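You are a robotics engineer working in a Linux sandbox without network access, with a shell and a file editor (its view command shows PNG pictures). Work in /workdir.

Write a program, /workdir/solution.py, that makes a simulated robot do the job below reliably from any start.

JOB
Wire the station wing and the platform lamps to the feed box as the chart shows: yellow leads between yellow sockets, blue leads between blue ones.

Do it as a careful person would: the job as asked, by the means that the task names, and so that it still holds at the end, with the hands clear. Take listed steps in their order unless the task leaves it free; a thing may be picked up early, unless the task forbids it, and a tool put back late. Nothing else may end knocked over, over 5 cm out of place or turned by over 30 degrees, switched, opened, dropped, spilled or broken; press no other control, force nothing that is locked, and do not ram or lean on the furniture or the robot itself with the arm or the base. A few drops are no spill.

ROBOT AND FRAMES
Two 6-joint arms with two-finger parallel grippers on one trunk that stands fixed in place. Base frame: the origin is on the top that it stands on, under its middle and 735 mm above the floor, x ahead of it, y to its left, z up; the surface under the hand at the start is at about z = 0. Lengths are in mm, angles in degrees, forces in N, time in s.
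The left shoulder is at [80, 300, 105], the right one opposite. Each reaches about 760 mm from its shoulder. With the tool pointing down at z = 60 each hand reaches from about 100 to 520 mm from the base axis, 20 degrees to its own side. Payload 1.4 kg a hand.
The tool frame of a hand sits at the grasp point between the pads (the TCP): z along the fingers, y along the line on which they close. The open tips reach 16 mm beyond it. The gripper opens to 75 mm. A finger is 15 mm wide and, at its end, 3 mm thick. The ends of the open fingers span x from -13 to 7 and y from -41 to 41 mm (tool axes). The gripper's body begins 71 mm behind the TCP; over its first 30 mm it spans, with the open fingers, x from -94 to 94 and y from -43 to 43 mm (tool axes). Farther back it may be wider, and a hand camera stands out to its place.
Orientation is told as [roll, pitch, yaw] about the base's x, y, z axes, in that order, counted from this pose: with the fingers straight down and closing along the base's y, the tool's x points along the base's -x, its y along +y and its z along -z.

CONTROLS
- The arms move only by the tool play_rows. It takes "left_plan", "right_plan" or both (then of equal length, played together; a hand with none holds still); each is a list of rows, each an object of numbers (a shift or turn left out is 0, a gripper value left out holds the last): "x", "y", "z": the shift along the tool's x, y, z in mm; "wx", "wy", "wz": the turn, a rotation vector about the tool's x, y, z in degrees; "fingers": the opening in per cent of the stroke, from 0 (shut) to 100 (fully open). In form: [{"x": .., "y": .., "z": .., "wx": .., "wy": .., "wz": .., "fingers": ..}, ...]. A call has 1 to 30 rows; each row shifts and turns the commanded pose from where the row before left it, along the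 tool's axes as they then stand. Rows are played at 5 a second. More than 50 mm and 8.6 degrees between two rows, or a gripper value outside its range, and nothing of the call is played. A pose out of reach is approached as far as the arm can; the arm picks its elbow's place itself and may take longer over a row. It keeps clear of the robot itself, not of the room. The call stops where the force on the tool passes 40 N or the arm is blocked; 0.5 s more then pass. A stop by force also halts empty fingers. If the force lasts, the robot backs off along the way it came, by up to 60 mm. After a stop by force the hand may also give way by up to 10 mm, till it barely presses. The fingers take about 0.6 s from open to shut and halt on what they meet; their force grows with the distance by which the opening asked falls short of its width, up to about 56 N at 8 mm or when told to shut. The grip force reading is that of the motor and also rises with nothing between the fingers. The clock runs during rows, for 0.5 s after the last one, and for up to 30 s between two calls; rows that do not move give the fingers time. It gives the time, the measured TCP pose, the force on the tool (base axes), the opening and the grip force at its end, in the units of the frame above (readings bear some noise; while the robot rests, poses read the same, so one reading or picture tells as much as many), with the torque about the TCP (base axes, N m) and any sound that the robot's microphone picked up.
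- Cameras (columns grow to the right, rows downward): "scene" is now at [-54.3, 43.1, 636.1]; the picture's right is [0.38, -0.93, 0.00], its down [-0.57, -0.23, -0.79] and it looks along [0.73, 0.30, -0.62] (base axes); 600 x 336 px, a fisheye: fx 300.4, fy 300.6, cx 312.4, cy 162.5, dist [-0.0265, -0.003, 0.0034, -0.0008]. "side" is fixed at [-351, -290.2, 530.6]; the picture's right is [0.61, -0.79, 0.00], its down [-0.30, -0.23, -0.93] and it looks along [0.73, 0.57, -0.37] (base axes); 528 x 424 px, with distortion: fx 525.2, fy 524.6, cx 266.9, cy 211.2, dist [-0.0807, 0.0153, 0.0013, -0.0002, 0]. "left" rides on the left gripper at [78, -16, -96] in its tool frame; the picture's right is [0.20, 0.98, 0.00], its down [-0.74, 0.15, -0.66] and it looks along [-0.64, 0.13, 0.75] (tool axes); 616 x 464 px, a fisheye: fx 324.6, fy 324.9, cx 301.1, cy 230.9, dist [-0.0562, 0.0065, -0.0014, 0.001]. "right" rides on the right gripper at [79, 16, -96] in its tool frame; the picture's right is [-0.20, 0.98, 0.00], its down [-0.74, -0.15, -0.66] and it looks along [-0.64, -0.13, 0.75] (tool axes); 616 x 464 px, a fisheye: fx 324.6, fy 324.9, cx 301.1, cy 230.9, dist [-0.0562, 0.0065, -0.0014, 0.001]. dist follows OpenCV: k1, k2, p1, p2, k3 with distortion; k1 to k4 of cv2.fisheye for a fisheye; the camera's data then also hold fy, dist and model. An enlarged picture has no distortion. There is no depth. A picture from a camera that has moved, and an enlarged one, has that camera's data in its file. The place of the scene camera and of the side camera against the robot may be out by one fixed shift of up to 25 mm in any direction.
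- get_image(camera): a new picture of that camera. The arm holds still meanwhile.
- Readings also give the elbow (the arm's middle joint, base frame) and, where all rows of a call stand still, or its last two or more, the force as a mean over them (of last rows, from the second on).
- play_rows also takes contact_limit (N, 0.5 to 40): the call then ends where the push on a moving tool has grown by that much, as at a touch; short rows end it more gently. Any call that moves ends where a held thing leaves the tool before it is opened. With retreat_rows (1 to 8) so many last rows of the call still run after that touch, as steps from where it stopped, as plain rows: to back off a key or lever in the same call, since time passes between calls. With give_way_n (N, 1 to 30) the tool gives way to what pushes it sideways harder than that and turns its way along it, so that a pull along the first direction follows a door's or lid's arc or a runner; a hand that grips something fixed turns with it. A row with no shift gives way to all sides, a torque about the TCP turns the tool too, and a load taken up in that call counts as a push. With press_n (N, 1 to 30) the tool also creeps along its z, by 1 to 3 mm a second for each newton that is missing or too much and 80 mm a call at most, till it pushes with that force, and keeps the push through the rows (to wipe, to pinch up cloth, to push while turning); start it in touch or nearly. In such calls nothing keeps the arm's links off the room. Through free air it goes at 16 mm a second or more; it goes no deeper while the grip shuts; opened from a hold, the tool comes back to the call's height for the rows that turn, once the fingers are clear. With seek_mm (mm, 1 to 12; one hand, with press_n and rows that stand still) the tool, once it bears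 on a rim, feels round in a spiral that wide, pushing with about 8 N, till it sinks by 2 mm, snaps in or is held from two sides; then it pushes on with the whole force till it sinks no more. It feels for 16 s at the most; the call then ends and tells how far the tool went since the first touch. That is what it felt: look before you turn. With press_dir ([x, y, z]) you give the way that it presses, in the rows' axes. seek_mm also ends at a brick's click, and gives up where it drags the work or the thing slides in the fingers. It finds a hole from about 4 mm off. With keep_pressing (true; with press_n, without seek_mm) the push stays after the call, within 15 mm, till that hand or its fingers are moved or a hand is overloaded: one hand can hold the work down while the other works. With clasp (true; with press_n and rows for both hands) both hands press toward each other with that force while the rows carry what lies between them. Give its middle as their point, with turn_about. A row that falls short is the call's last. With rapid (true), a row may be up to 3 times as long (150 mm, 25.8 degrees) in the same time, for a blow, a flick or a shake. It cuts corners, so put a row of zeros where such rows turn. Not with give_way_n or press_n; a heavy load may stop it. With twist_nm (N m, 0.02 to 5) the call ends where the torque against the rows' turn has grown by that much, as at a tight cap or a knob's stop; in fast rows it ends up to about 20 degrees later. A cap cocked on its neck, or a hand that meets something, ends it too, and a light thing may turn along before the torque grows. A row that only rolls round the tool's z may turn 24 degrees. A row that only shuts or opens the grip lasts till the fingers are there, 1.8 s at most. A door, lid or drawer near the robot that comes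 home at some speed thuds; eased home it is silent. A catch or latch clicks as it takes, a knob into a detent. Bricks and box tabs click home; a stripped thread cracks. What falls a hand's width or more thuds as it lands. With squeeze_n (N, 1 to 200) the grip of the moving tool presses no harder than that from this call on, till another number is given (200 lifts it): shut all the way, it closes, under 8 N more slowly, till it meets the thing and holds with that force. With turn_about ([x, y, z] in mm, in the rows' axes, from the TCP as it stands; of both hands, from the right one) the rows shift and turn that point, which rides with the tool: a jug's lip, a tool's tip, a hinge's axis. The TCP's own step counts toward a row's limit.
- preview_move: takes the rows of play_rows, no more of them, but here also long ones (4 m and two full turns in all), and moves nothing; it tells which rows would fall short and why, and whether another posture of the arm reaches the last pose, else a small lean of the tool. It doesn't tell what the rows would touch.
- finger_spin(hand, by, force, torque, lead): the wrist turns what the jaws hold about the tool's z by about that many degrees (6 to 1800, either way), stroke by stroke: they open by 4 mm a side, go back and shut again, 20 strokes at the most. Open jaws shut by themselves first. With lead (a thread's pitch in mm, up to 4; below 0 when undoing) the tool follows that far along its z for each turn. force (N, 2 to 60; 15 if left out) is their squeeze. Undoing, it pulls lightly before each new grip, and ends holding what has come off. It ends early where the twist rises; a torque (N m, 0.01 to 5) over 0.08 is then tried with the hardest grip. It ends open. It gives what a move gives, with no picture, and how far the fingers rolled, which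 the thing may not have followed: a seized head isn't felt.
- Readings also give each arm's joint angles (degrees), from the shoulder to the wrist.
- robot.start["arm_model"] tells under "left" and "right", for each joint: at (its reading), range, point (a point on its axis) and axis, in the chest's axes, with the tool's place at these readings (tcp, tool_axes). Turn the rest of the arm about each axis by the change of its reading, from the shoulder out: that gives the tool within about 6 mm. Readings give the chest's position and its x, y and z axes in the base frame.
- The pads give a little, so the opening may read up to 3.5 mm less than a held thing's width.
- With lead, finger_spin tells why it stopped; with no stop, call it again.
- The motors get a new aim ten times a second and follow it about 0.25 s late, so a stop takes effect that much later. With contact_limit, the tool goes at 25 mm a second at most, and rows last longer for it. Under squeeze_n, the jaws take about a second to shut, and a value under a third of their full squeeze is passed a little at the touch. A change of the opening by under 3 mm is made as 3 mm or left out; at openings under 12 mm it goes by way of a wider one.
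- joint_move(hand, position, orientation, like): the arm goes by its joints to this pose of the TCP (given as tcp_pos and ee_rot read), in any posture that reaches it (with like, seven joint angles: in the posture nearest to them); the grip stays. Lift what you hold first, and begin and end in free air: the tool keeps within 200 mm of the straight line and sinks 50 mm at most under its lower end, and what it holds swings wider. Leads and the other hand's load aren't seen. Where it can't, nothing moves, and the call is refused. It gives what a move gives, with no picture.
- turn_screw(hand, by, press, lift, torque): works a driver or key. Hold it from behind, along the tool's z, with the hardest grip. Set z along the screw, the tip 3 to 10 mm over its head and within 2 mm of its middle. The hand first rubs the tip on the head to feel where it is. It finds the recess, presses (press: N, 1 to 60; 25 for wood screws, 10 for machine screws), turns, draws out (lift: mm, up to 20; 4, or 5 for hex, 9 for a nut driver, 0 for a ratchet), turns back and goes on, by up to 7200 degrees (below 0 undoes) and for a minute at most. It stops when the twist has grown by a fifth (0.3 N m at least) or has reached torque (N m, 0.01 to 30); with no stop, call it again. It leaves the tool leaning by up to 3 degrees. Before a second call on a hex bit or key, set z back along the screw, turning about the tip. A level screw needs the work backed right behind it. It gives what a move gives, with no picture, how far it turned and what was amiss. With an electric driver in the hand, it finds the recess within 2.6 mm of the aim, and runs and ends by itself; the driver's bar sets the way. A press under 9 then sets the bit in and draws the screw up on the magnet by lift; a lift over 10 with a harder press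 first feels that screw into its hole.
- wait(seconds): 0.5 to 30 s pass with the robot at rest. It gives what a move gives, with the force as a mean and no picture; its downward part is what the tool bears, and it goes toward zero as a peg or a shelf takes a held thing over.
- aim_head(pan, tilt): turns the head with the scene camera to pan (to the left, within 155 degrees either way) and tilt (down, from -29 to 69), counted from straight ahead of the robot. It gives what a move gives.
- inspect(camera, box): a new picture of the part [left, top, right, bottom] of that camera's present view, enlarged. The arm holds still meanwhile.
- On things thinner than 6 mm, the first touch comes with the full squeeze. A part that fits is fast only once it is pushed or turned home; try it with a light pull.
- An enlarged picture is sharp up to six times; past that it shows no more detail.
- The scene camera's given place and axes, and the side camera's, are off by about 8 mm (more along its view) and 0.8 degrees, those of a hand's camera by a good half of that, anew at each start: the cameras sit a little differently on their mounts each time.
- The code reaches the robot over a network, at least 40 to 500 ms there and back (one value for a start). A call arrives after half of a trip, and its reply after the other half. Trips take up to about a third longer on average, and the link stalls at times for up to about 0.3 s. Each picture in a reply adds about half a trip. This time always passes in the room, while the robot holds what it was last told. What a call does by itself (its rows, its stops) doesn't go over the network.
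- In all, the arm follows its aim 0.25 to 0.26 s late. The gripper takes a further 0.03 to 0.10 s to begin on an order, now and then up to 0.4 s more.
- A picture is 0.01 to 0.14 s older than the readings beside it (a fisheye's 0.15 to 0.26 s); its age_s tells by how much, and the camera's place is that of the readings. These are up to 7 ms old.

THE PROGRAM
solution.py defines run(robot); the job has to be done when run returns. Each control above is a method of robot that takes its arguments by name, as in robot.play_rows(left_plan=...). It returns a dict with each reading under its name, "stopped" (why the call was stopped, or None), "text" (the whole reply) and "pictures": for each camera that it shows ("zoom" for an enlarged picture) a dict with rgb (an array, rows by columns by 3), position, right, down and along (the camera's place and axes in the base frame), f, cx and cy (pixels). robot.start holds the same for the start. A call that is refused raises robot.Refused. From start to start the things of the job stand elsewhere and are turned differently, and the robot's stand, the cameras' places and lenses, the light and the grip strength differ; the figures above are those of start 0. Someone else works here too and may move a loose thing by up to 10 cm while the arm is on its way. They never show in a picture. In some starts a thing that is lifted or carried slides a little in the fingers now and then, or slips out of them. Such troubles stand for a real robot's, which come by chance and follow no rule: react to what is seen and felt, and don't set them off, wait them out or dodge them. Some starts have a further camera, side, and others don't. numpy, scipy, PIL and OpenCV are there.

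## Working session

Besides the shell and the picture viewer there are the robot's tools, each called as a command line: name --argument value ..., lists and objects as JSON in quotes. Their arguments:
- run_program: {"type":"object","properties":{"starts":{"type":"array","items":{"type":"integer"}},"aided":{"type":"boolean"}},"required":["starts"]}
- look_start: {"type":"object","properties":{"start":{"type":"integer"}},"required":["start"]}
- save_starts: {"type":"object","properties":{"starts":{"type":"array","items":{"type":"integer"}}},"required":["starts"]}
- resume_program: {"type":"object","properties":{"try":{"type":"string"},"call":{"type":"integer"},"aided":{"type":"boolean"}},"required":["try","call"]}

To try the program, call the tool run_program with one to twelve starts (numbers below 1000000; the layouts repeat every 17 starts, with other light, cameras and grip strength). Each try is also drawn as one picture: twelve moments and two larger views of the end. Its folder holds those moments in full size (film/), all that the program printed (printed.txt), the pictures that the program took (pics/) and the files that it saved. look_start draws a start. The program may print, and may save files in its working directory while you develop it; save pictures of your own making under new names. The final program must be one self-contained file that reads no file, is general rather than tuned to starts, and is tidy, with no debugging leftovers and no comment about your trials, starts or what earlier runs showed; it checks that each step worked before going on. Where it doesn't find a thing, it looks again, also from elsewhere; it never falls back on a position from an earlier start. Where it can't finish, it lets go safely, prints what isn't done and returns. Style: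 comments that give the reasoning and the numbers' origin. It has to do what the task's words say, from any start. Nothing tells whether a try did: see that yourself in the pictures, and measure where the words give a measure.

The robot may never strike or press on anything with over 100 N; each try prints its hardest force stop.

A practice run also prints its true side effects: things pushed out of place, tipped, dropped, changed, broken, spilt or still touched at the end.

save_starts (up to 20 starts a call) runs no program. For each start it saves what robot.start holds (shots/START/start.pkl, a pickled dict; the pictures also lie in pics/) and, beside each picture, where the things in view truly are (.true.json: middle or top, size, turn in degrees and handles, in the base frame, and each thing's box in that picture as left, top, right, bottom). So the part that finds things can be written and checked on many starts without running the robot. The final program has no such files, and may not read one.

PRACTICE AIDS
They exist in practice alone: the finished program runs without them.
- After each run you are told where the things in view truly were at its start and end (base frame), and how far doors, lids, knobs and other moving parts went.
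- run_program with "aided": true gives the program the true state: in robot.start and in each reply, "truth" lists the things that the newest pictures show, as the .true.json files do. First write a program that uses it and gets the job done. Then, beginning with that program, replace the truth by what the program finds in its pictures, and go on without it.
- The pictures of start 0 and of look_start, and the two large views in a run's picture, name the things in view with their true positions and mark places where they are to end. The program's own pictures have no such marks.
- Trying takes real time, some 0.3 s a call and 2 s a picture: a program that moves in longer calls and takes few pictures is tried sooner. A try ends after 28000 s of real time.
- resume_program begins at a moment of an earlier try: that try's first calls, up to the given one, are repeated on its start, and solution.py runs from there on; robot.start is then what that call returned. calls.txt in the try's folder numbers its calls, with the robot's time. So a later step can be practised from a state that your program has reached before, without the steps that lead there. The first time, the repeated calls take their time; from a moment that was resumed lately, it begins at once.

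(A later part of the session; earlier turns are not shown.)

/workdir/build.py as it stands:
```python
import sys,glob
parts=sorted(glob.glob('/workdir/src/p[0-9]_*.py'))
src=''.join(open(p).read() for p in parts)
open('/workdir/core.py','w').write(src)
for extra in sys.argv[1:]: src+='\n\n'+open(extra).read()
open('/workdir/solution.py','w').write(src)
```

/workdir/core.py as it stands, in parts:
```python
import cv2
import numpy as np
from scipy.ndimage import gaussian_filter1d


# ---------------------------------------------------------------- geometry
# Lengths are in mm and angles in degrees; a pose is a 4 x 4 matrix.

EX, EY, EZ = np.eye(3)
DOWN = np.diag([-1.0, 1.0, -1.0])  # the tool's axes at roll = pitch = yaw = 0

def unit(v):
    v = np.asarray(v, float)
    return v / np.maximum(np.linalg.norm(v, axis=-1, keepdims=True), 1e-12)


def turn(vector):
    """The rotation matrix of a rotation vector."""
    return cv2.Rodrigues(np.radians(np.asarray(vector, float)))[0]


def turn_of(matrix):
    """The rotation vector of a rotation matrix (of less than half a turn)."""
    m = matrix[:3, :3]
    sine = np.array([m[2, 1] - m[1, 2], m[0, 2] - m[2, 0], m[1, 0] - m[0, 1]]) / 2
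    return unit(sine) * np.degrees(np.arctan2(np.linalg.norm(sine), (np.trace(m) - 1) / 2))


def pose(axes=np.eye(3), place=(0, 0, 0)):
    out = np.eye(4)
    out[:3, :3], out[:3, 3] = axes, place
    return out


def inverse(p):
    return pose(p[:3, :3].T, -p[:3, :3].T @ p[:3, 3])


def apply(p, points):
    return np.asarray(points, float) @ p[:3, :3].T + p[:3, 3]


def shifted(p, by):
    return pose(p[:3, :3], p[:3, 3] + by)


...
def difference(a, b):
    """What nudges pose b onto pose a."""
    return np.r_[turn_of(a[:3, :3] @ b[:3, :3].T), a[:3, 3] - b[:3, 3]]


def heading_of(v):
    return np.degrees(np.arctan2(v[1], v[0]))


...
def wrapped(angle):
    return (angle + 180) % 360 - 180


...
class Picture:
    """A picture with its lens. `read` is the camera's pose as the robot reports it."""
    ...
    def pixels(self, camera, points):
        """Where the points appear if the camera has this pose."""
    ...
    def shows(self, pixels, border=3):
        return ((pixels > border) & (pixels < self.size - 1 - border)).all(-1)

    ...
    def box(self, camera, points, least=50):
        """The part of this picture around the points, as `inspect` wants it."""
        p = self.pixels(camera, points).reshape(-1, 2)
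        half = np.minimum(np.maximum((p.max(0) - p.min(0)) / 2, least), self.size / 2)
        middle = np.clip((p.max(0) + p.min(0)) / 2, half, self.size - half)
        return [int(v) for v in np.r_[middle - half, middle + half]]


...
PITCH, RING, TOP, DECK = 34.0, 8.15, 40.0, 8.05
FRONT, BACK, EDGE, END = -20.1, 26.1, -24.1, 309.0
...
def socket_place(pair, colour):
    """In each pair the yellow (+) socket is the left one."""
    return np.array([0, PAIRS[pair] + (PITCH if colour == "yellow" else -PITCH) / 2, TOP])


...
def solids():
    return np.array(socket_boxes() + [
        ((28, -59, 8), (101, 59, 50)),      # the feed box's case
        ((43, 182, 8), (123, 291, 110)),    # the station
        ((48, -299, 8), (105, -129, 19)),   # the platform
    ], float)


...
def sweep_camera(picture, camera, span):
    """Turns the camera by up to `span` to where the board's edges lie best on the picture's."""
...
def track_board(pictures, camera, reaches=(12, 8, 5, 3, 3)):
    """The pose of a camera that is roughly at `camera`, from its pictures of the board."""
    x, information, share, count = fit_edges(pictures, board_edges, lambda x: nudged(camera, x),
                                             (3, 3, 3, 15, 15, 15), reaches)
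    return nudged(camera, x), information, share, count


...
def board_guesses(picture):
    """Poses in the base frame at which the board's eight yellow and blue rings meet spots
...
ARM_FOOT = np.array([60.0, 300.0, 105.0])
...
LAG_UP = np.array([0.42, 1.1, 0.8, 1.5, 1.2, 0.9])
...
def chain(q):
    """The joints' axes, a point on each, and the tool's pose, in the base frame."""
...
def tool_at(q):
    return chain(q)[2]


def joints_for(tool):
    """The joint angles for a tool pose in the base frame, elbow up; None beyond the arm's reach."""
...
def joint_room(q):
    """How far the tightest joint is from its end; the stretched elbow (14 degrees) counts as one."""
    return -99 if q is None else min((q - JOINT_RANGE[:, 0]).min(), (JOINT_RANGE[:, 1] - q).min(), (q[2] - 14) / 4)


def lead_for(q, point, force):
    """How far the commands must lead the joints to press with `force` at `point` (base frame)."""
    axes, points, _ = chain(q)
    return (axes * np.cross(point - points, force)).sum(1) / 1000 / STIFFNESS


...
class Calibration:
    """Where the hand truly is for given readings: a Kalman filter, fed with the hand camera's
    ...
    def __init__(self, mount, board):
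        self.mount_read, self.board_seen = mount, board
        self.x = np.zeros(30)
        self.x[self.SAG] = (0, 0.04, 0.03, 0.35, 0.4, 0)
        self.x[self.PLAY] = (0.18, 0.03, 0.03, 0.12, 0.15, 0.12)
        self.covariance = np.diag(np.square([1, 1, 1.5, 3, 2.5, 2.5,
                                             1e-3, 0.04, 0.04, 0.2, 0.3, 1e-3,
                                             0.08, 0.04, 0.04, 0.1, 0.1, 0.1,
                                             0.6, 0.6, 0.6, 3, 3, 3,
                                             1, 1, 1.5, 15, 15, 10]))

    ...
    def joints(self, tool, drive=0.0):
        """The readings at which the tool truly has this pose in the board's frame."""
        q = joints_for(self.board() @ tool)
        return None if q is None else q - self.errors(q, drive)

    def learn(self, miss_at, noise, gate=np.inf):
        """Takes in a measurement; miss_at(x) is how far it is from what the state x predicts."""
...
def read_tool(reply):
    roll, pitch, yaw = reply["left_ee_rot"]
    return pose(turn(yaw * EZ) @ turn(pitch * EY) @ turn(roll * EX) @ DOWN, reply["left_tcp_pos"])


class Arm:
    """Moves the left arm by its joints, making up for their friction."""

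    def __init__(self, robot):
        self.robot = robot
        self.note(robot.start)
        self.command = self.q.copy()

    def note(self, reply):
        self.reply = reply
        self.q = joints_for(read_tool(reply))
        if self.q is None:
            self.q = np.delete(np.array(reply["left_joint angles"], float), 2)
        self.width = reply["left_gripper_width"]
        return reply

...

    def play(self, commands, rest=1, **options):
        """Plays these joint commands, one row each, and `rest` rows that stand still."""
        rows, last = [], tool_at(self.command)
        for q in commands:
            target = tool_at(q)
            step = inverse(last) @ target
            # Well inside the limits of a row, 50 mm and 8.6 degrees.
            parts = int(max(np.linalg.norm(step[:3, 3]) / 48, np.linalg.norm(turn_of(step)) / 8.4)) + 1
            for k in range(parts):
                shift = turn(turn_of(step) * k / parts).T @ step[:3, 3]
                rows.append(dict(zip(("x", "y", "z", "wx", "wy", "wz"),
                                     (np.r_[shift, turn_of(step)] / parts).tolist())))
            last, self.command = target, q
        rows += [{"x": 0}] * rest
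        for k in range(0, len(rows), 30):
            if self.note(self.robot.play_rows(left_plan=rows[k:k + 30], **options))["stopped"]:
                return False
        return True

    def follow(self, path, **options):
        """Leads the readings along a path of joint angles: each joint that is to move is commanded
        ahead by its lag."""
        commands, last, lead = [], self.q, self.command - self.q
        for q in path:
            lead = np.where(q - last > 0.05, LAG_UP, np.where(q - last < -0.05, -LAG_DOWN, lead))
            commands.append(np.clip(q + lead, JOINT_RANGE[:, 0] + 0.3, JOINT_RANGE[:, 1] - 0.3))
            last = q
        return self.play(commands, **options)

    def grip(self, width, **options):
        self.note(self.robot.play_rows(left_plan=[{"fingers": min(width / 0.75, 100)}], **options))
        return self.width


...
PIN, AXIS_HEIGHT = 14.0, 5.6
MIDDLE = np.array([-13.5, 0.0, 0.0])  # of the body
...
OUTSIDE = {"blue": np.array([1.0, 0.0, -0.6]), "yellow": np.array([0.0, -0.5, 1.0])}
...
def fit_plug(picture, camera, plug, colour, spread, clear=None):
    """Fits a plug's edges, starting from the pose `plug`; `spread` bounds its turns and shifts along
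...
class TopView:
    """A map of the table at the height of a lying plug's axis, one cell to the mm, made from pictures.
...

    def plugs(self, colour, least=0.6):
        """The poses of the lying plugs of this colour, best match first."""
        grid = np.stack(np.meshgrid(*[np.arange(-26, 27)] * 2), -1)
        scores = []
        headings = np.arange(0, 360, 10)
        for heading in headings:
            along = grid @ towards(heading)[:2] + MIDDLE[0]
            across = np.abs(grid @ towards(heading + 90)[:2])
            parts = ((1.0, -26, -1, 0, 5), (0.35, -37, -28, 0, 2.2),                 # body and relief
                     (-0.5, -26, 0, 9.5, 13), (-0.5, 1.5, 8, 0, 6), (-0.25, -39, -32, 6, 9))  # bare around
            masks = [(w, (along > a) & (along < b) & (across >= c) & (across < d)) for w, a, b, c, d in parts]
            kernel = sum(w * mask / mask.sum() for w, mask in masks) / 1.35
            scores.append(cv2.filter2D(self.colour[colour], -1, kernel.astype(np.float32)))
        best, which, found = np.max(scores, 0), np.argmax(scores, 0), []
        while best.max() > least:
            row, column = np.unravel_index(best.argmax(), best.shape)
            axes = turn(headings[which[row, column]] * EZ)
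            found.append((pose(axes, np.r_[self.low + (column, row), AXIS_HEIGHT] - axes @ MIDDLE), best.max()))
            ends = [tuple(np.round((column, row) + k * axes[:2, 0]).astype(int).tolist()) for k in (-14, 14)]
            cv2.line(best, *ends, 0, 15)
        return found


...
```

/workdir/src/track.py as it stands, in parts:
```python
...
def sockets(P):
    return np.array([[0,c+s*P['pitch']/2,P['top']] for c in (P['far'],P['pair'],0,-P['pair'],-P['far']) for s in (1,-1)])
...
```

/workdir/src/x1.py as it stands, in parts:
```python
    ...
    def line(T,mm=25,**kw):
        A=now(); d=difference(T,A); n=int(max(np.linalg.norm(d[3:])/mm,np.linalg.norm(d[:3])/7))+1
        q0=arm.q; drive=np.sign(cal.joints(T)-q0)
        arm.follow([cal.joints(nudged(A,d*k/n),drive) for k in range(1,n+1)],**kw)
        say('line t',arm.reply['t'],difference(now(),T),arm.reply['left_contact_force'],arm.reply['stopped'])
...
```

```bash
cd /workdir && python3 - <<'E'
s=open('src/p3_arm.py').read()
s=s.replace('''        for k in range(0, len(rows), 30):
            if self.note(self.robot.play_rows(left_plan=rows[k:k + 30], **options))["stopped"]:
                return False
        return True
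''','''        for k in range(0, len(rows), 30):
            reply = self.note(self.robot.play_rows(left_plan=rows[k:k + 30]))
            if reply["stopped"]:
                say('STOPPED', reply["text"][:300])
                self.command = self.q.copy()
                return False
        return True
''').replace('def play(self, commands, rest=1, **options)','def play(self, commands, rest=1)').replace('def follow(self, path, **options)','def follow(self, path)').replace('self.play(commands, **options)','self.play(commands)')
s=s.replace('1, 1, 1.5, 15, 15, 10]','1, 1, 1.5, 20, 20, 8]')
open('src/p3_arm.py','w').write(s)
E
cat > src/p5_hand.py <<'E'


# ---------------------------------------------------------------- the hand and its camera

PARKED = np.array([0, -35, 85, 55, 90, 0.0])  # folded back, out of the head camera's view
SCENERY = np.concatenate([solids(), [
    ((EDGE, -END, 0), (135, END, DECK)),      # the board itself
    ((70, -290, 0), (88, -140, 75)),          # the platform's lamps
    ((135, -330, 0), (400, 330, 290)),        # the chart that leans behind the board
]])


def outline(width):
    """Points on the outside of the gripper, opened that wide, in the tool's frame. The fingers' front
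    edge is straight; their back edge slopes to the corner of the gripper's body."""
    points = [(x, side * (width / 2 + 3 + 0.17 * back), 16 - back) for back in np.linspace(0, 82, 10)
              for x in np.linspace(7, -8 - 1.05 * back, 3 + int(back / 10)) for side in (-1, 1)]
    points += product(np.linspace(-94, 10, 6), np.linspace(-45, 45, 7), (-66, -110))  # the body
    points += product((-80, -8), (-35, 35), (-170, -210))                             # the wrist
    points += product((77, 113), (-34, 2), (-102, -138))                              # the camera
    return np.array(points)


def clearance(tool, width, blocks):
    points = apply(tool, outline(width))[:, None]
    return np.linalg.norm(np.maximum(np.maximum(blocks[:, 0] - points, points - blocks[:, 1]), 0), axis=-1).min()


class Hand:
    """The left hand in the board's frame: where it is, how it gets somewhere and what it sees."""

    def __init__(self, robot, arm, board):
        self.robot, self.arm = robot, arm
        self.lens = Picture(robot.start["pictures"]["left"])
        self.calibration = Calibration(inverse(read_tool(robot.start)) @ self.lens.read, board)
        self.standing = []  # the sockets in which plugs stand

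    def tool(self):
        return self.calibration.tool(self.arm.q, self.arm.drive)

    def camera(self):
        return self.tool() @ self.calibration.mount()

    def room(self, tool):
        return joint_room(self.calibration.joints(tool))

    def change(self, tool, wanted):
        """The change of the joints that takes the tool from one true pose to the other."""
        board = self.calibration.board()
        start, end = joints_for(board @ tool), joints_for(board @ wanted)
        if start is None or end is None:
            raise Trouble("the place is out of reach")
        return end - start

    def obstacles(self, around=8, top=95):
        """Blocks that hold the scenery and the plugs that stand in their sockets."""
        return np.concatenate([SCENERY] + [[(s - (around, around, 0), (s[0] + around, s[1] + around, top))]
                                           for s in self.standing])

    def picture(self):
        return Picture(self.robot.get_image(camera="left")["pictures"]["left"])

    def enlarged(self, camera, points):
        return Picture(self.robot.inspect(camera="left", box=self.lens.box(camera, points))["pictures"]["zoom"])

    def look(self, sweeps=(0, 4), least=0.55):
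        """Takes a picture and learns from the board in it. Gives the picture, the camera's pose,
        and whether the board bore that pose out."""
        calibration, q, drive, picture = self.calibration, self.arm.q, self.arm.drive, self.picture()
        for span in sweeps:
            camera = sweep_camera(picture, self.camera(), span) if span else self.camera()
            camera, information, share, count = track_board([picture], camera, (12, 12, 8, 8, 5, 3, 3))
            noise = np.linalg.inv(information + np.eye(6) * 1e-3) + np.diag(np.repeat([0.15, 0.6], 3) ** 2)
            say('  look', span, difference(camera, self.camera()).round(1), round(share, 2), count)
            if share > least and count > 80 and calibration.learn(
                    lambda x: difference(calibration.tool(q, drive, x) @ calibration.mount(x), camera), noise, 7) < 7:
                return picture, camera, True
        return picture, self.camera(), False

    def travel(self, q, margin=40):
        """Goes to the joint angles q. Wherever the straight way would pass less than `margin` over the
        table, the scenery or the arching cords of standing plugs, the shoulder lifts the whole arm."""
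        start, points, blocks = self.arm.q, outline(self.arm.width), self.obstacles(50, 105)

        def lift_at(joints):
            for lift in np.arange(0, 60, 1.5):
                p = apply(self.calibration.tool(joints - lift * np.eye(6)[1], 0), points)
                over = ((p[:, None, :2] > blocks[:, 0, :2] - 12) & (p[:, None, :2] < blocks[:, 1, :2] + 12)).all(-1)
                if (p[:, 2] - (over * blocks[:, 1, 2]).max(1)).min() > margin:
                    break
            return lift

        way = np.linspace(start, q, 13)
        lifts = np.array([lift_at(joints) for joints in way])
        way[:, 1] -= np.max([lift - 3 * np.abs(np.arange(13) - k) for k, lift in enumerate(lifts)], 0)
        return self.arm.sweep([*way, q])

    def arrive(self, q):
        """Joints that stick cannot make small steps, but they do stop within a millimetre of the same
        place after the same run-up. So every fine move starts from a degree back: the three joints that
        lift come down, and the wrist turns against the shoulder's swing to keep the fingers in line."""
        axes, points, tool = chain(q)
        moves = np.cross(axes, tool[:3, 3] - points)
        way = np.array([0.7, 1, 1, 1.2, -1.2 * np.sign(moves[4] @ moves[0]), 1.2])
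        start, back = self.arm.q, q - way
        count = int(np.abs(back - start).max() / 2.5) + 1
        return self.arm.follow([*np.linspace(start, back, count + 1)[1:], *np.linspace(back, q, 4)])

    def calibrate(self):
        """Looks at the board from a few postures. The first is high, since the head camera's idea of
        the board's place may be 30 mm out and the hand's readings 6 degrees."""
        foot = apply(inverse(self.calibration.board()), ARM_FOOT)
        learnt = 0
        for place, aside, tilt in (((-90, 0, 200), 0, 10), ((-80, 90, 140), -20, 50), ((-80, -90, 140), 25, 20),
                                   ((-110, 40, 150), -60, 10), ((-120, -40, 220), 20, 30), ((-100, 0, 130), 50, 40)):
            heading = heading_of(place - foot) + aside
            tools = [pose(turn(heading * EZ) @ turn(-t * EY) @ DOWN, place) for t in range(tilt, 70, 5)]
            tools = [tool for tool in tools if self.room(tool) > 4]
            if tools and self.travel(self.calibration.joints(tools[0]), 60):
                learnt += self.look((0, 5, 14), 0.68)[2]
            if learnt == 4:
                break
        say('cal', self.calibration.x)
        return learnt >= 2
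E
python3 - <<'E'
s=open('/workdir/src/p3_arm.py').read()
s=s.replace('''    def grip(''','''    def sweep(self, corners, degrees=6.0, mm=35.0):
        """Follows straight lines in joint space through the corners, at about that much a row."""
        corners = np.array([self.q, *corners])
        places = np.array([tool_at(q)[:3, 3] for q in corners])
        lengths = np.maximum(np.abs(np.diff(corners, axis=0)).max(1) / degrees,
                             np.linalg.norm(np.diff(places, axis=0), axis=1) / mm)
        reached = np.r_[0, np.cumsum(lengths + 1e-6)]
        stops = np.linspace(0, reached[-1], int(reached[-1]) + 2)[1:]
        return self.follow(np.array([np.interp(stops, reached, angles) for angles in corners.T]).T)

    def grip(''')
open('/workdir/src/p3_arm.py','w').write(s)
s=open('/workdir/src/p1_geometry.py').read()
s=s.replace('import cv2\n','from itertools import combinations, product\n\nimport cv2\n',1).replace('''gaussian_filter1d


''','''gaussian_filter1d


class Trouble(Exception):
    """A step did not work; the hand lets go, and the job goes on from a new look."""


''',1)
open('/workdir/src/p1_geometry.py','w').write(s)
E
cat > src/p6_survey.py <<'E'


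# ---------------------------------------------------------------- the view from the head

class Survey:
    """Finds the board and the loose plugs with the head's camera while the arm is parked."""

    def __init__(self, robot):
        self.robot, self.board, self.camera = robot, None, None

    def picture(self):
        return Picture(self.robot.get_image(camera="scene")["pictures"]["scene"])

    def enlarged(self, wide, points, least=50):
        return Picture(self.robot.inspect(camera="scene", box=wide.box(self.camera, points, least))["pictures"]["zoom"])

    def find_board(self):
        for pan, tilt in ((25, 52), (55, 45), (-5, 45), (25, 35), (85, 45), (-35, 45)):
            self.robot.aim_head(pan=pan, tilt=tilt)
            self.robot.wait(seconds=0.5)
            wide = self.picture()
            for guess in board_guesses(wide):
                self.camera, _, share, count = track_board([wide], inverse(guess) @ wide.read, (6, 4, 3, 3))
                # On the board itself three quarters of the edges fit, elsewhere less than half.
                if share > 0.6 and count > 300:
                    close = [self.enlarged(wide, [(-30, y - 110, 0), (30, y + 110, TOP)]) for y in (-170, 0, 170)]
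                    self.camera = track_board(close, self.camera, (8, 5, 3, 3))[0]
                    seen = wide.read @ inverse(self.camera)
                    self.board = pose(turn(heading_of(seen[:3, 0]) * EZ), seen[:3, 3] * (1, 1, 0))
                    return True
        return False

    def plugs(self):
        """The poses of the loose plugs of each colour, and a map of the table."""
        low, high = (-450, -520), (60, 520)
        wide = self.picture()
        rough, close = TopView([(wide, self.camera)], low, high), []
        for colour in OUTSIDE:
            for plug, _ in rough.plugs(colour, 0.3)[:12]:
                middle = apply(plug, MIDDLE)
                if middle[0] < EDGE + 5 or abs(middle[1]) > END:
                    if not any(p.shows(p.pixels(self.camera, middle), 110) for p in close):
                        close.append(self.enlarged(wide, [middle]))
        top = TopView([(p, self.camera) for p in close + [wide]], low, high)
        found = {colour: [] for colour in OUTSIDE}
        for colour in OUTSIDE:
            for plug, score in top.plugs(colour)[:12]:
                middle = apply(plug, MIDDLE)
                showing = [p for p in close if p.shows(p.pixels(self.camera, middle), 50)]
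                if showing and (middle[0] < EDGE + 5 or abs(middle[1]) > END):
                    plug, share = fit_plug(showing[0], self.camera, plug, colour, (3, 3, 10, 5, 5, 1))
                    say('  survey', colour, round(score, 2), round(share, 2), apply(plug, MIDDLE).round(0), round(heading_of(plug[:3, 0])))
                    if share > 0.4 or score > 0.85:
                        found[colour].append(plug)
        dump('survey', wide, *close)
        return found, top
E
cat > src/p7_work.py <<'E'


# ---------------------------------------------------------------- picking up and putting down
# A plug lies flat but goes in upright, so the hand must turn by 90 degrees with it. It takes the
# plug leaning back as far as its body allows, and then stands 56 degrees from upright at the socket.

TILT = 34.0
OPEN = 26.0  # 6 mm of play beside a plug, and clear of its neighbour 40 or 34 mm away


def hold(tilt=TILT, reverse=False):
    """A lying plug's pose in the tool's frame when the fingertips touch the table on both sides of it.
    Its pin points to the camera's side unless `reverse`. At full tilt the fingers end 4 mm short of
    its shoulder: the pads then hold 17 mm of the body, which keeps it from pivoting under the push."""
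    axes = turn(-tilt * EY) @ turn(180 * EX)
    lowest = max(-axes[:, 2] @ corner for corner in ((7, 0, 16), (-8, 0, 16)))
    middle = axes @ (5 * tilt / TILT, 0, AXIS_HEIGHT - lowest)
    axes = axes @ turn(180 * reverse * EZ)
    return pose(axes, middle - axes @ MIDDLE)


def lying(middle, heading):
    axes = turn(heading * EZ)
    return pose(axes, middle - axes @ MIDDLE)


def flat(plug):
    return lying(apply(plug, MIDDLE), heading_of(plug[:3, 0]))


def around(plug):
    return apply(plug, [(PIN, 0, 0), (-40, 0, 0), (-13, 15, 0), (-13, -15, 0)])


def blocks_of(plugs):
    return np.array([(p - 5.5, p + 5.5) for plug in plugs
                     for p in apply(plug, [(x, 0, 0) for x in (8, -4, -13, -22, -30)])]).reshape(-1, 2, 3)


class Worker:
    def __init__(self, hand):
        self.hand, self.arm, self.calibration = hand, hand.arm, hand.calibration
        self.held = None  # the pose of the plug in the fingers, in the tool's frame

    def can_take(self, plug, grip, others, room=3.0):
        """Whether the hand can reach the lying plug with this grip, without touching anything else."""
        tool = flat(plug) @ inverse(grip)
        return (self.hand.room(tool) > room and self.hand.room(shifted(tool, 16 * EZ)) > 1.5
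                and clearance(tool, OPEN, np.concatenate([self.hand.obstacles(), blocks_of(others)])) > 2.5)

    def over(self, tool, height):
        """Joint angles that hold the hand that high over this pose; only the shoulder differs."""
        q = self.calibration.joints(tool)
        q[1] -= np.degrees(height / (np.linalg.norm((tool_at(q)[:3, 3] - ARM_FOOT)[:2]) - 20))
        return q

    def see_lying(self, plug, colour, search):
        """The pose of the plug near `plug` and that of the tool, as the hand's camera sees them."""
        wide, camera, _ = self.hand.look((0, 4) if search else ())
        if search:
            middle = apply(plug, MIDDLE)
            found = TopView([(wide, camera)], middle - 70, middle + 70).plugs(colour, 0.5)
            found = [p for p, _ in found if np.linalg.norm(apply(p, MIDDLE) - middle) < 20]
            if not found:
                dump('gone', wide)
                raise Trouble("the plug is no longer where it was seen")
            if found[0][:3, 0] @ plug[:3, 0] > 0:
                plug = found[0]
            else:
                plug = lying(apply(found[0], MIDDLE), heading_of(plug[:3, 0]))
        close = self.hand.enlarged(camera, around(plug))
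        plug, share = fit_plug(close, camera, plug, colour, (8, 5, 10, 5, 5, 4))
        say('  lying', apply(plug, MIDDLE).round(1), round(heading_of(plug[:3, 0])), np.degrees(plug[2, :2]).round(0), round(share, 2))
        dump('lying', close)
        if share < 0.4:
            dump('unclear', wide)
            raise Trouble("the plug is not clearly seen")
        return plug, camera @ inverse(self.calibration.mount())

    def pick(self, plug, colour, grip):
        arm, hand = self.arm, self.hand
        arm.grip(OPEN)
        if not hand.travel(self.over(flat(plug) @ inverse(grip), 50)):
            raise Trouble("the way to the plug is blocked")
        plug, tool = self.see_lying(plug, colour, True)
        # The fingertips stop just over the plug, then beside it, and only then on the table.
        goal, gain = arm.q, 1.0
        for height in (15, 4):
            for _ in range(4):
                wanted = shifted(flat(plug) @ inverse(grip), height * EZ)
                goal = goal + gain * hand.change(tool, wanted)
                expected = plug
                before = inverse(hand.tool()) @ tool
                if not hand.arrive(goal):
                    raise Trouble("the hand met something over the plug")
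                plug, tool = self.see_lying(hand.tool() @ inverse(hand.tool() @ before) @ expected, colour, False)
                miss = apply(inverse(flat(plug)), apply(tool @ grip, MIDDLE)) - MIDDLE - height * EZ
                say('  pick', height, miss.round(1))
                if (np.abs(miss) < ((4, 3, 4) if height > 10 else (2, 3, 3))).all():
                    break
            else:
                raise Trouble("the fingers do not come to rest beside the plug")
        hand.arrive(goal + hand.change(tool, shifted(flat(plug) @ inverse(grip), -2 * EZ)))
        width = arm.grip(0)
        self.held = grip
        say('  grip', width, arm.reply['t'])
        arm.sweep([arm.q - (0, 3, 3, 3, 0, 0)], 1.5, 10)
        self.see_held(colour)

    def see_held(self, colour, close=None):
        """Measures how the plug sits in the fingers; it may have slid or turned since the last look."""
        # The pads give, so the body's 11 to 13 mm read as 9.5 to 11.6.
        if self.arm.width < 7.5:
            raise Trouble("the plug is not in the fingers")
        mount = self.calibration.mount()
        close = close or self.hand.enlarged(mount, around(self.held))

        def clear(points):
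            return (np.abs(points[:, 1]) < 4) | (points @ (0.83, 0, 0.56) > 16)

        best = (None, 0)
        for shift, pivot, roll in product((0, -6, 6), (0, -15, 15), (0, 30)):
            start = self.held @ pose(turn(pivot * EY) @ turn(roll * EX), (shift, 0, 0))
            best = max(best, fit_plug(close, mount, start, colour, (10, 8, 2, 4, 2, 3), clear), key=lambda fit: fit[1])
            if best[1] > 0.62:
                break
        d = inverse(hold()) @ best[0]; say('  held', turn_of(d).round(0), d[:3, 3].round(1), round(best[1], 2), self.arm.width)
        dump('held', close)
        if best[1] < 0.4:
            raise Trouble("the plug in the fingers is not clearly seen")
        self.held = best[0]

    def put_down(self, plug, grip):
        """Lays the held plug on the table at this pose, and lifts the open fingers off it."""
        tool = plug @ inverse(grip)
        if not (self.hand.travel(self.over(tool, 30), 25) and self.hand.arrive(self.calibration.joints(shifted(tool, EZ)))):
            raise Trouble("the plug could not be put down")
        self.let_go()

    def let_go(self):
        self.arm.grip(OPEN)
        self.held = None
        self.arm.sweep([self.arm.q - (0, 4, 3, 2, 0, 0)], 1.5, 10)

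    def place_to_regrip(self, plug, others, top, anchor):
        """For a plug that the arm cannot take at full tilt where it lies: a grip that it can take it with,
        and the nearest free pose to move it to at which it can. `anchor` is where its cord is fast."""
        grips = [hold(tilt, reverse) for tilt in (15, 5, 25, -5, -15) for reverse in (False, True)]
        grips = [grip for grip in grips if self.can_take(plug, grip, others)]
        middle, heading = apply(plug, MIDDLE), heading_of(plug[:3, 0])
        options = []
        for x, y, by in product(range(-270, -60, 25), range(-300, 301, 25), range(-135, 136, 15)):
            place = np.array([x, y, AXIS_HEIGHT])
            if anchor is None or np.linalg.norm(place - anchor) < 330:
                options.append((np.linalg.norm(place - middle) + abs(by), place, by))
        best = (np.inf, None, None)
        for cost, place, by in sorted(options, key=lambda option: option[0]):
            if cost > best[0]:
                break
            target = lying(place, heading + by)
            # The cord's spring turns a plug back a little, so the headings next to it must do as well.
            if self.hand.room(target @ inverse(hold())) > 5 and cost + top.clutter(target, plug) < best[0] and all(
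                    self.can_take(lying(place, heading + by + more), hold(), others) for more in (-15, 0, 15)):
                for grip in grips:
                    if self.can_take(target, grip, others):
                        best = (cost + top.clutter(target, plug), grip, target)
                        break
        return best[1:]

    # ------------------------------------------------------------ plugging in

    def upright(self, socket):
        """The pose of the held plug when it is home in the socket, with the hand coming from where it has most room."""
        foot = apply(inverse(self.calibration.board()), ARM_FOOT)

        def merit(heading):
            tool = home(heading) @ inverse(hold())
            blocks = self.hand.obstacles()[len(SCENERY):]
            free = clearance(tool, OPEN, blocks) if len(blocks) else 10
            return (min(self.hand.room(tool), 12) * 10 + min(free, 10) * 10
                    - abs(heading) * 0.6 - abs(heading - heading_of(socket - foot)) * 0.5)

        def home(heading):
            return pose(turn(heading * EZ) @ turn(90 * EY) @ turn(180 * EX), socket)

        return home(max(range(-45, 46, 5), key=merit))

    def see_at_socket(self, socket, colour, camera):
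        """The poses of the camera, which is near `camera`, and of the held plug."""
        mount = self.calibration.mount()
        points = np.r_[around(camera @ inverse(mount) @ self.held), [socket + (0, 12, -4), socket - (0, 12, 4)]]
        close, wide = self.hand.enlarged(camera, points), self.hand.picture()
        self.see_held(colour, close)
        best = (None, None, 0, 0)
        for drop in (0, 4, -4, 8):
            best = max(best, track_board([wide], shifted(camera, -drop * EZ)), key=lambda fit: fit[3])
            if best[2] > 0.7:
                break
        camera, _, share, count = track_board([close, wide], best[0], (5, 3, 3))
        plug = camera @ inverse(mount) @ self.held
        say('  socket tip', (apply(plug, PIN * EX) - socket).round(1), 'lean', -np.degrees(plug[:2, 0]).round(1), round(share, 2), count, self.arm.reply['left_contact_force'])
        if share < 0.4:
            dump('nosocket', wide)
            raise Trouble("the socket is not clearly seen")
        return camera, plug

    def aim(self, socket, colour, home):
        """Brings the pin's tip to 3 mm over the hole. The hole's funnel takes it from 2 mm off."""
        hand, goal = self.hand, None
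        camera = hand.look()[1]
        self.see_held(colour)
        for attempt in range(8):
            tool = camera @ inverse(self.calibration.mount())
            # The plug's roll about its own axis is of no account.
            axis = self.held[:3, 0]
            held = pose(np.c_[axis, unit(np.cross(np.cross(axis, -EY), axis)), unit(np.cross(axis, -EY))], self.held[:3, 3])
            step = hand.change(tool, shifted(home, (PIN + (9 if attempt == 0 else 3.5)) * EZ) @ inverse(held))
            goal = self.arm.q + step if goal is None else goal + (1 if attempt < 2 else 0.6) * step
            before = hand.camera()
            if not hand.arrive(goal):
                raise Trouble("the hand met something over the socket")
            camera, plug = self.see_at_socket(socket, colour, hand.camera() @ inverse(before) @ camera)
            miss = apply(plug, PIN * EX) - socket
            if attempt and np.linalg.norm(miss[:2]) < 0.9 + 0.1 * attempt and miss[2] < 6:
                return camera
        raise Trouble("the pin does not come to rest over the socket")

    def push(self, socket, colour, camera):
        """Pushes the plug home. 25 N would bend the soft wrist by 25 degrees, so each joint is commanded
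        ahead by just what its share of a straight downward force takes. Tells how deep the pin went."""
        arm, board = self.arm, self.calibration.board()
        newton = lead_for(arm.q, apply(board, socket), -board[:3, 2])
        # The shoulder makes the way down; the other joints stay where their friction holds them.
        base, force = arm.q + (0, LAG_UP[1] + 1.2, 0.3, 0.5, 0, 0), 0
        try:
            for level in (3, 7, 14, 20, 25, 29, 33):
                if not arm.play([base + newton * f for f in np.linspace(force, level, 5)[1:]]):
                    return 0
                force = level
                camera, plug = self.see_at_socket(socket, colour, camera)
                depth = TOP - apply(plug, PIN * EX)[2]
                # The pin slides in freely for 4 mm; if it has not, it stands on the rim.
                if depth > PIN - 0.8 or (level >= 7 and depth < 2) or np.linalg.norm(plug[:2, 0]) > 0.12:
                    break
            return depth
        finally:
            # The joints are wound up like springs: they must be eased before the fingers open.
            arm.play(np.linspace(arm.command, arm.q, int(force / 3) + 2)[1:])

    def insert(self, socket, colour):
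        hand, arm = self.hand, self.arm
        home = self.upright(socket)
        if not hand.travel(self.calibration.joints(shifted(home @ inverse(hold()), home[:3, 2] * 25 + 50 * EZ))):
            raise Trouble("the way to the socket is blocked")
        for _ in range(3):
            depth = self.push(socket, colour, self.aim(socket, colour, home))
            if depth > 6:
                break
            arm.sweep([arm.q + hand.change(hand.tool(), shifted(hand.tool(), 20 * EZ))], 1, 5)
        else:
            raise Trouble("the pin does not find the hole")
        arm.grip(OPEN - 3)
        self.held = None
        tool = hand.tool()
        arm.sweep([arm.q + hand.change(tool, shifted(tool, -k * tool[:3, 2])) for k in (15, 30, 45)], 2, 8)
        hand.standing.append(socket)
        camera = hand.look()[1]
        close = hand.enlarged(camera, around(home))
        plug, share = max((fit_plug(close, camera, home @ pose(turn(roll * EX)), colour, (12, 3, 3, 3, 2, 2))
                           for roll in (0, 30)), key=lambda fit: fit[1])
        say('  standing', (plug[:3, 3] - socket).round(1), round(share, 2), 'depth', round(depth, 1), arm.reply['t'])
        dump('standing', close)
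E
python3 - <<'E'
s=open('/workdir/src/p4_plug.py').read()
s=s.replace('''    def plugs(self, colour''','''    def clutter(self, plug, own):
        """The area (mm^2) of cords and plugs where the fingers go for a plug at this pose,
        not counting the plug that lies at `own` now and the start of its cord."""
        points = apply(plug, list(product(range(-45, 6, 2), range(-16, 17, 2), [0])))
        local = apply(inverse(own), points)
        points = points[(np.abs(local[:, 1]) > 8.5) | (local[:, 0] > 3) | (local[:, 0] < -50)]
        cells = np.clip(np.round(points[:, :2] - self.low).astype(int), 0, np.array(self.seen.shape[::-1]) - 1)
        return 4 * sum(strength[cells[:, 1], cells[:, 0]].sum() for strength in self.colour.values())

    def plugs(self, colour''')
open('/workdir/src/p4_plug.py','w').write(s)
E
cat > src/p8_job.py <<'E'


# ---------------------------------------------------------------- the job

CHART = (("WING", "STATION WING"), ("LAMPS", "PLATFORM"))


def gap(a, b):
    """How unlike two poses of a plug are, in mm; a degree counts as half of one."""
    return (np.linalg.norm(apply(a, MIDDLE) - apply(b, MIDDLE))
            + abs(wrapped(heading_of(a[:3, 0]) - heading_of(b[:3, 0]))) / 2)


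class Job:
    def __init__(self, robot):
        self.robot, self.arm, self.survey = robot, Arm(robot), Survey(robot)
        self.hand = self.worker = None

    def park_right_hand(self):
        """The right hand has no part in the job; it goes up and back, clear of the cords."""
        start = self.robot.start
        roll, pitch, yaw = start["right_ee_rot"]
        tool = pose(turn(yaw * EZ) @ turn(pitch * EY) @ turn(roll * EX) @ DOWN, start["right_tcp_pos"])
        step = inverse(tool) @ pose(turn(-30 * EY) @ DOWN, (310, -300, 300))
        count = int(max(np.linalg.norm(step[:3, 3]) / 30, np.linalg.norm(turn_of(step)) / 6)) + 1
        self.robot.play_rows(right_plan=rows_for(step, count))

    def prepare(self):
        self.park_right_hand()
        q = self.arm.q
        self.arm.sweep([np.r_[q[0], PARKED[1:]], PARKED])
        if not self.survey.find_board():
            raise Trouble("the board was not found")
        say('board', self.survey.board[:3, 3], heading_of(self.survey.board[:3, 0]))
        self.hand = Hand(self.robot, self.arm, self.survey.board)
        self.worker = Worker(self.hand)
        if not self.hand.calibrate():
            raise Trouble("the hand's camera did not find the board")

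    def look(self):
        self.hand.travel(PARKED)
        return self.survey.plugs()

    def work(self):
        worker = self.worker
        found, top = self.look()
        leads = []
        for colour, plugs in found.items():
            def side_by_side(a, b):
                return gap(a @ pose(place=(0, 40 * np.sign((inverse(a) @ b)[1, 3]), 0)), b)
            order = min(((0, 1, 2, 3), (0, 2, 1, 3), (0, 3, 1, 2)),
                        key=lambda o: side_by_side(plugs[o[0]], plugs[o[1]]) + side_by_side(plugs[o[2]], plugs[o[3]]))
            pairs = sorted(([plugs[order[0]], plugs[order[1]]], [plugs[order[2]], plugs[order[3]]]),
                           key=lambda pair: -apply(pair[0], (-150, 0, 0))[1])
            leads += [dict(colour=colour, plugs=pair, sockets=[socket_place(name, colour) for name in names], anchor=None)
                      for pair, names in zip(pairs, CHART)]
        leads.sort(key=lambda lead: -max(p[0, 3] for p in lead["plugs"]))
        for lead in leads:
            colour = lead["colour"]
            for attempt in range(8):
                if not lead["sockets"]:
                    break
                mine = list(found[colour])
                for other in leads:
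                    if other is not lead and other["colour"] == colour and other["sockets"] and len(mine) >= 2:
                        a, b = other["plugs"]
                        i, j = min(((i, j) for i in range(len(mine)) for j in range(len(mine)) if i != j),
                                   key=lambda ij: gap(mine[ij[0]], a) + gap(mine[ij[1]], b))
                        other["plugs"] = [mine[i], mine[j]]
                        mine = [p for k, p in enumerate(mine) if k not in (i, j)]
                everything = found["yellow"] + found["blue"]
                try:
                    if not mine:
                        raise Trouble("the plug was not found")
                    def rest(plug): return [p for p in everything if p is not plug]
                    plug = min(mine, key=lambda p: top.clutter(p, p) + 200 * (not worker.can_take(p, hold(), rest(p))))
                    say('PLUG', colour, apply(plug, MIDDLE).round(0), round(heading_of(plug[:3, 0])), 'clutter', round(top.clutter(plug, plug)), self.arm.reply['t'])
                    if not worker.can_take(plug, hold(), rest(plug)) or (top.clutter(plug, plug) > 60 and attempt < 2):
                        grip, target = worker.place_to_regrip(plug, rest(plug), top, lead["anchor"])
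                        if grip is None:
                            raise Trouble("the plug cannot be taken where it lies")
                        say('MOVE to', apply(target, MIDDLE).round(0), round(heading_of(target[:3, 0])), grip[:3, 0])
                        worker.pick(plug, colour, grip)
                        worker.put_down(target, grip)
                    else:
                        worker.pick(plug, colour, hold())
                        worker.insert(lead["sockets"][0], colour)
                        lead["anchor"] = lead["sockets"].pop(0)
                except Trouble as trouble:
                    say('TROUBLE', trouble)
                    worker.let_go()
                found, top = self.look()


def run(robot):
    job = Job(robot)
    try:
        job.prepare()
        job.work()
    except Trouble as trouble:
        print("Not done:", trouble)
E
python3 - <<'E'
s=open('/workdir/src/p3_arm.py').read()
i,j=s.index('            # Well inside the limits'),s.index('            last, self.command = target, q')
s=s[:i]+'''            # Just inside the limits of a row, 50 mm and 8.6 degrees.
            rows += rows_for(step, int(max(np.linalg.norm(step[:3, 3]) / 48, np.linalg.norm(turn_of(step)) / 8.4)) + 1)
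'''+s[j:]
s=s.replace('''class Arm:''','''def rows_for(step, count):
    """So many rows that make this step, given in the tool's frame, along a straight line."""
    spin = turn_of(step) / count
    return [dict(zip(("x", "y", "z", "wx", "wy", "wz"), np.r_[turn(spin * k).T @ step[:3, 3] / count, spin].tolist()))
            for k in range(count)]


class Arm:''')
open('/workdir/src/p3_arm.py','w').write(s)
E
cat > src/x_common.py <<'E'
import pickle,os
np.set_printoptions(precision=2,suppress=True,linewidth=200)
LOG=open('log.txt','w'); DUMPS=[0]
def say(*a): print(*a,file=LOG,flush=True)
def dump(tag,*pictures):
    for p in pictures:
        DUMPS[0]+=1; cv2.imwrite(f'd{DUMPS[0]:03d}_{tag}.jpg',p.rgb[...,::-1].astype(np.uint8),[cv2.IMWRITE_JPEG_QUALITY,92])
    say('   #',DUMPS[0],tag)
E
python3 build.py src/x_common.py; python3 -c "
from core import *
print(hold().round(2)); print(hold(0,True).round(2))"
```

```text
[[ 0.83 -0.    0.56  8.55]
 [ 0.   -1.   -0.    0.  ]
 [ 0.56  0.   -0.83 20.41]
 [ 0.    0.    0.    1.  ]]
[[ -1.   -0.    0.  -13.5]
 [ -0.    1.   -0.   -0. ]
 [  0.   -0.   -1.   10.4]
 [  0.    0.    0.    1. ]]
```

run_program --starts '[7]' --aided true

```text
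start 7: the program ran to its end; ended at 988 s after 738 calls; force stops 0; side effects: none; picture: runs/013_start7/film.png
truly, at the start (base frame, mm): yellow lead middle [250.0, 306.0, 2.0]; yellow plug middle [179.0, 169.0, 6.0], turned 160.0 degrees; yellow plug middle [216.0, 156.0, 6.0], turned 160.0 degrees; yellow lead middle [338.0, -89.0, 2.0]; yellow plug middle [299.0, 50.0, 6.0], turned -153.0 degrees; yellow plug middle [335.0, 69.0, 6.0], turned -153.0 degrees; blue lead middle [341.0, 318.0, 2.0]; blue plug middle [287.0, 173.0, 6.0], turned 167.0 degrees; blue plug middle [326.0, 164.0, 6.0], turned 167.0 degrees; blue lead middle [128.0, -75.0, 2.0]; blue plug middle [197.0, 63.0, 6.0], turned 146.0 degrees; blue plug middle [230.0, 40.0, 6.0], turned 146.0 degrees; wiring chart middle [635.0, 29.0, 133.0], turned -90.0 degrees; scatter jar middle [703.0, 265.0, 396.0], turned -102.0 degrees; scatter jar middle [703.0, 371.0, 396.0], turned -93.0 degrees; scatter jar middle [703.0, 159.0, 396.0], turned -75.0 degrees
truly, at the end (base frame, mm): yellow lead middle [250.0, 306.0, 2.0]; yellow plug middle [179.0, 169.0, 6.0], turned 160.0 degrees; yellow plug middle [216.0, 156.0, 6.0], turned 160.0 degrees; yellow lead middle [325.0, 63.0, 26.0]; yellow plug middle [411.0, 175.0, 52.0], turned -94.0 degrees; yellow plug middle [347.0, 55.0, 6.0], turned 170.0 degrees; blue lead middle [321.0, 130.0, 27.0]; blue plug middle [411.0, -15.0, 52.0], turned 92.0 degrees; blue plug middle [316.0, 157.0, 6.0], turned 156.0 degrees; blue lead middle [362.0, 6.0, 44.0]; blue plug middle [189.0, 67.0, 6.0], turned -140.0 degrees; blue plug middle [411.0, 141.0, 52.0], turned -58.0 degrees; scatter jar middle [703.0, 265.0, 396.0], turned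 -102.0 degrees; model goods van middle [702.0, 299.0, 527.0], turned 88.0 degrees; scatter jar middle [703.0, 371.0, 396.0], turned -93.0 degrees; scatter jar middle [703.0, -135.0, 396.0], turned -102.0 degrees
```

```bash
cd /workdir && grep -E "PLUG|MOVE|TROUBLE|STOPPED|standing \[|grip|board|^cal" runs/013_start7/log.txt | sed 's/  */ /g; s/\[ /[/g; s/\. / /g' | cut -c1-150 | awk '!s[$0]++' | head -60
```

```text
board [388.3 84.13 0 ] 0.9467941620132853
cal [-0.23 -0.01 -0.43 -3.24 -1.05 -1 0 0.04 0.03 0.31 0.43 -0 0.15 0.03 0.03 0.09 0.18 0.15 -0.09 -0.1 -0.04 1.58 1.01 2.12 -0.27 0.46 -1.08 34.65 -6
PLUG yellow [-111 -33 6.] 118 clutter 0 30.1
MOVE to [-95 -50 6.] 43 [1 0 0.09]
 grip 11.6 49.5
PLUG yellow [-92 -46 5.] 75 clutter 0 67.5
MOVE to [-95 -50 6.] 45 [0.97 0 0.26]
 grip 11.6 89.0
PLUG yellow [-94 -45 6.] 77 clutter 0 105.3
MOVE to [-95 -50 6.] 32 [0.97 0 0.26]
 grip 11.6 126.6
PLUG yellow [-92 -46 5.] 63 clutter 0 143.7
MOVE to [-95 -50 6.] 33 [0.97 0 0.26]
 grip 11.6 167.8
PLUG yellow [-95 -42 5.] 68 clutter 0 184.7
MOVE to [-95 -50 6.] 38 [0.97 0 0.26]
 grip 11.6 206.1
PLUG yellow [-92 -46 5.] 61 clutter 0 222.4
TROUBLE the plug is not clearly seen
PLUG yellow [-92 -46 5.] 61 clutter 0 244.4
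 grip 11.6 265.4
STOPPED t: 294.5
left_gripper_width: 11.6
 standing [-0.5 1.2 -3.3] 0.5 depth 14.1 318.8
PLUG yellow [-66 -5 6.] 138 clutter 53 322.5
MOVE to [-70 -25 6.] 33 [0.97 0 -0.26]
 grip 11.2 347.8
PLUG blue [-124 95 5.] -103 clutter 0 367.7
 grip 12.0 392.4
 standing [-2.4 -0.4 0.4] 0.58 depth 13.7 426.7
PLUG blue [-68 72 6.] -127 clutter 0 431.2
MOVE to [-95 75 6.] -112 [-0.97 -0 -0.26]
 grip 11.2 457.6
PLUG blue [-94 76 6.] -112 clutter 0 473.3
MOVE to [-95 75 6.] -112 [0.97 0 0.26]
 grip 11.6 496.5
PLUG blue [-93 80 6.] -113 clutter 0 510.2
MOVE to [-95 75 6.] -113 [0.97 0 0.26]
 grip 11.6 533.4
PLUG blue [-93 80 6.] -113 clutter 0 547.2
 grip 11.2 569.9
PLUG blue [-95 79 6.] -113 clutter 0 584.0
 grip 11.2 606.9
PLUG blue [-93 81 6.] -113 clutter 0 621.2
 grip 11.6 647.0
PLUG blue [-92 79 6.] -113 clutter 0 660.7
 grip 11.2 683.3
PLUG blue [-183 -42 5.] 56 clutter 53 697.7
 grip 11.2 726.2
 standing [-0.2 0 -0.4] 0.68 depth 13.8 763.4
TROUBLE the plug was not found
PLUG yellow [-231 92 6.] -110 clutter 0 834.5
PLUG yellow [-231 92 6.] -110 clutter 0 854.3
PLUG yellow [-231 92 6.] -110 clutter 0 873.8
PLUG yellow [-231 92 6.] -110 clutter 0 892.2
PLUG yellow [-231 92 5.] -110 clutter 0 910.5
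PLUG yellow [-231 92 6.] -110 clutter 0 929.0
PLUG yellow [-231 92 6.] -110 clutter 0 947.2
PLUG yellow [-231 92 6.] -110 clutter 0 965.4
```

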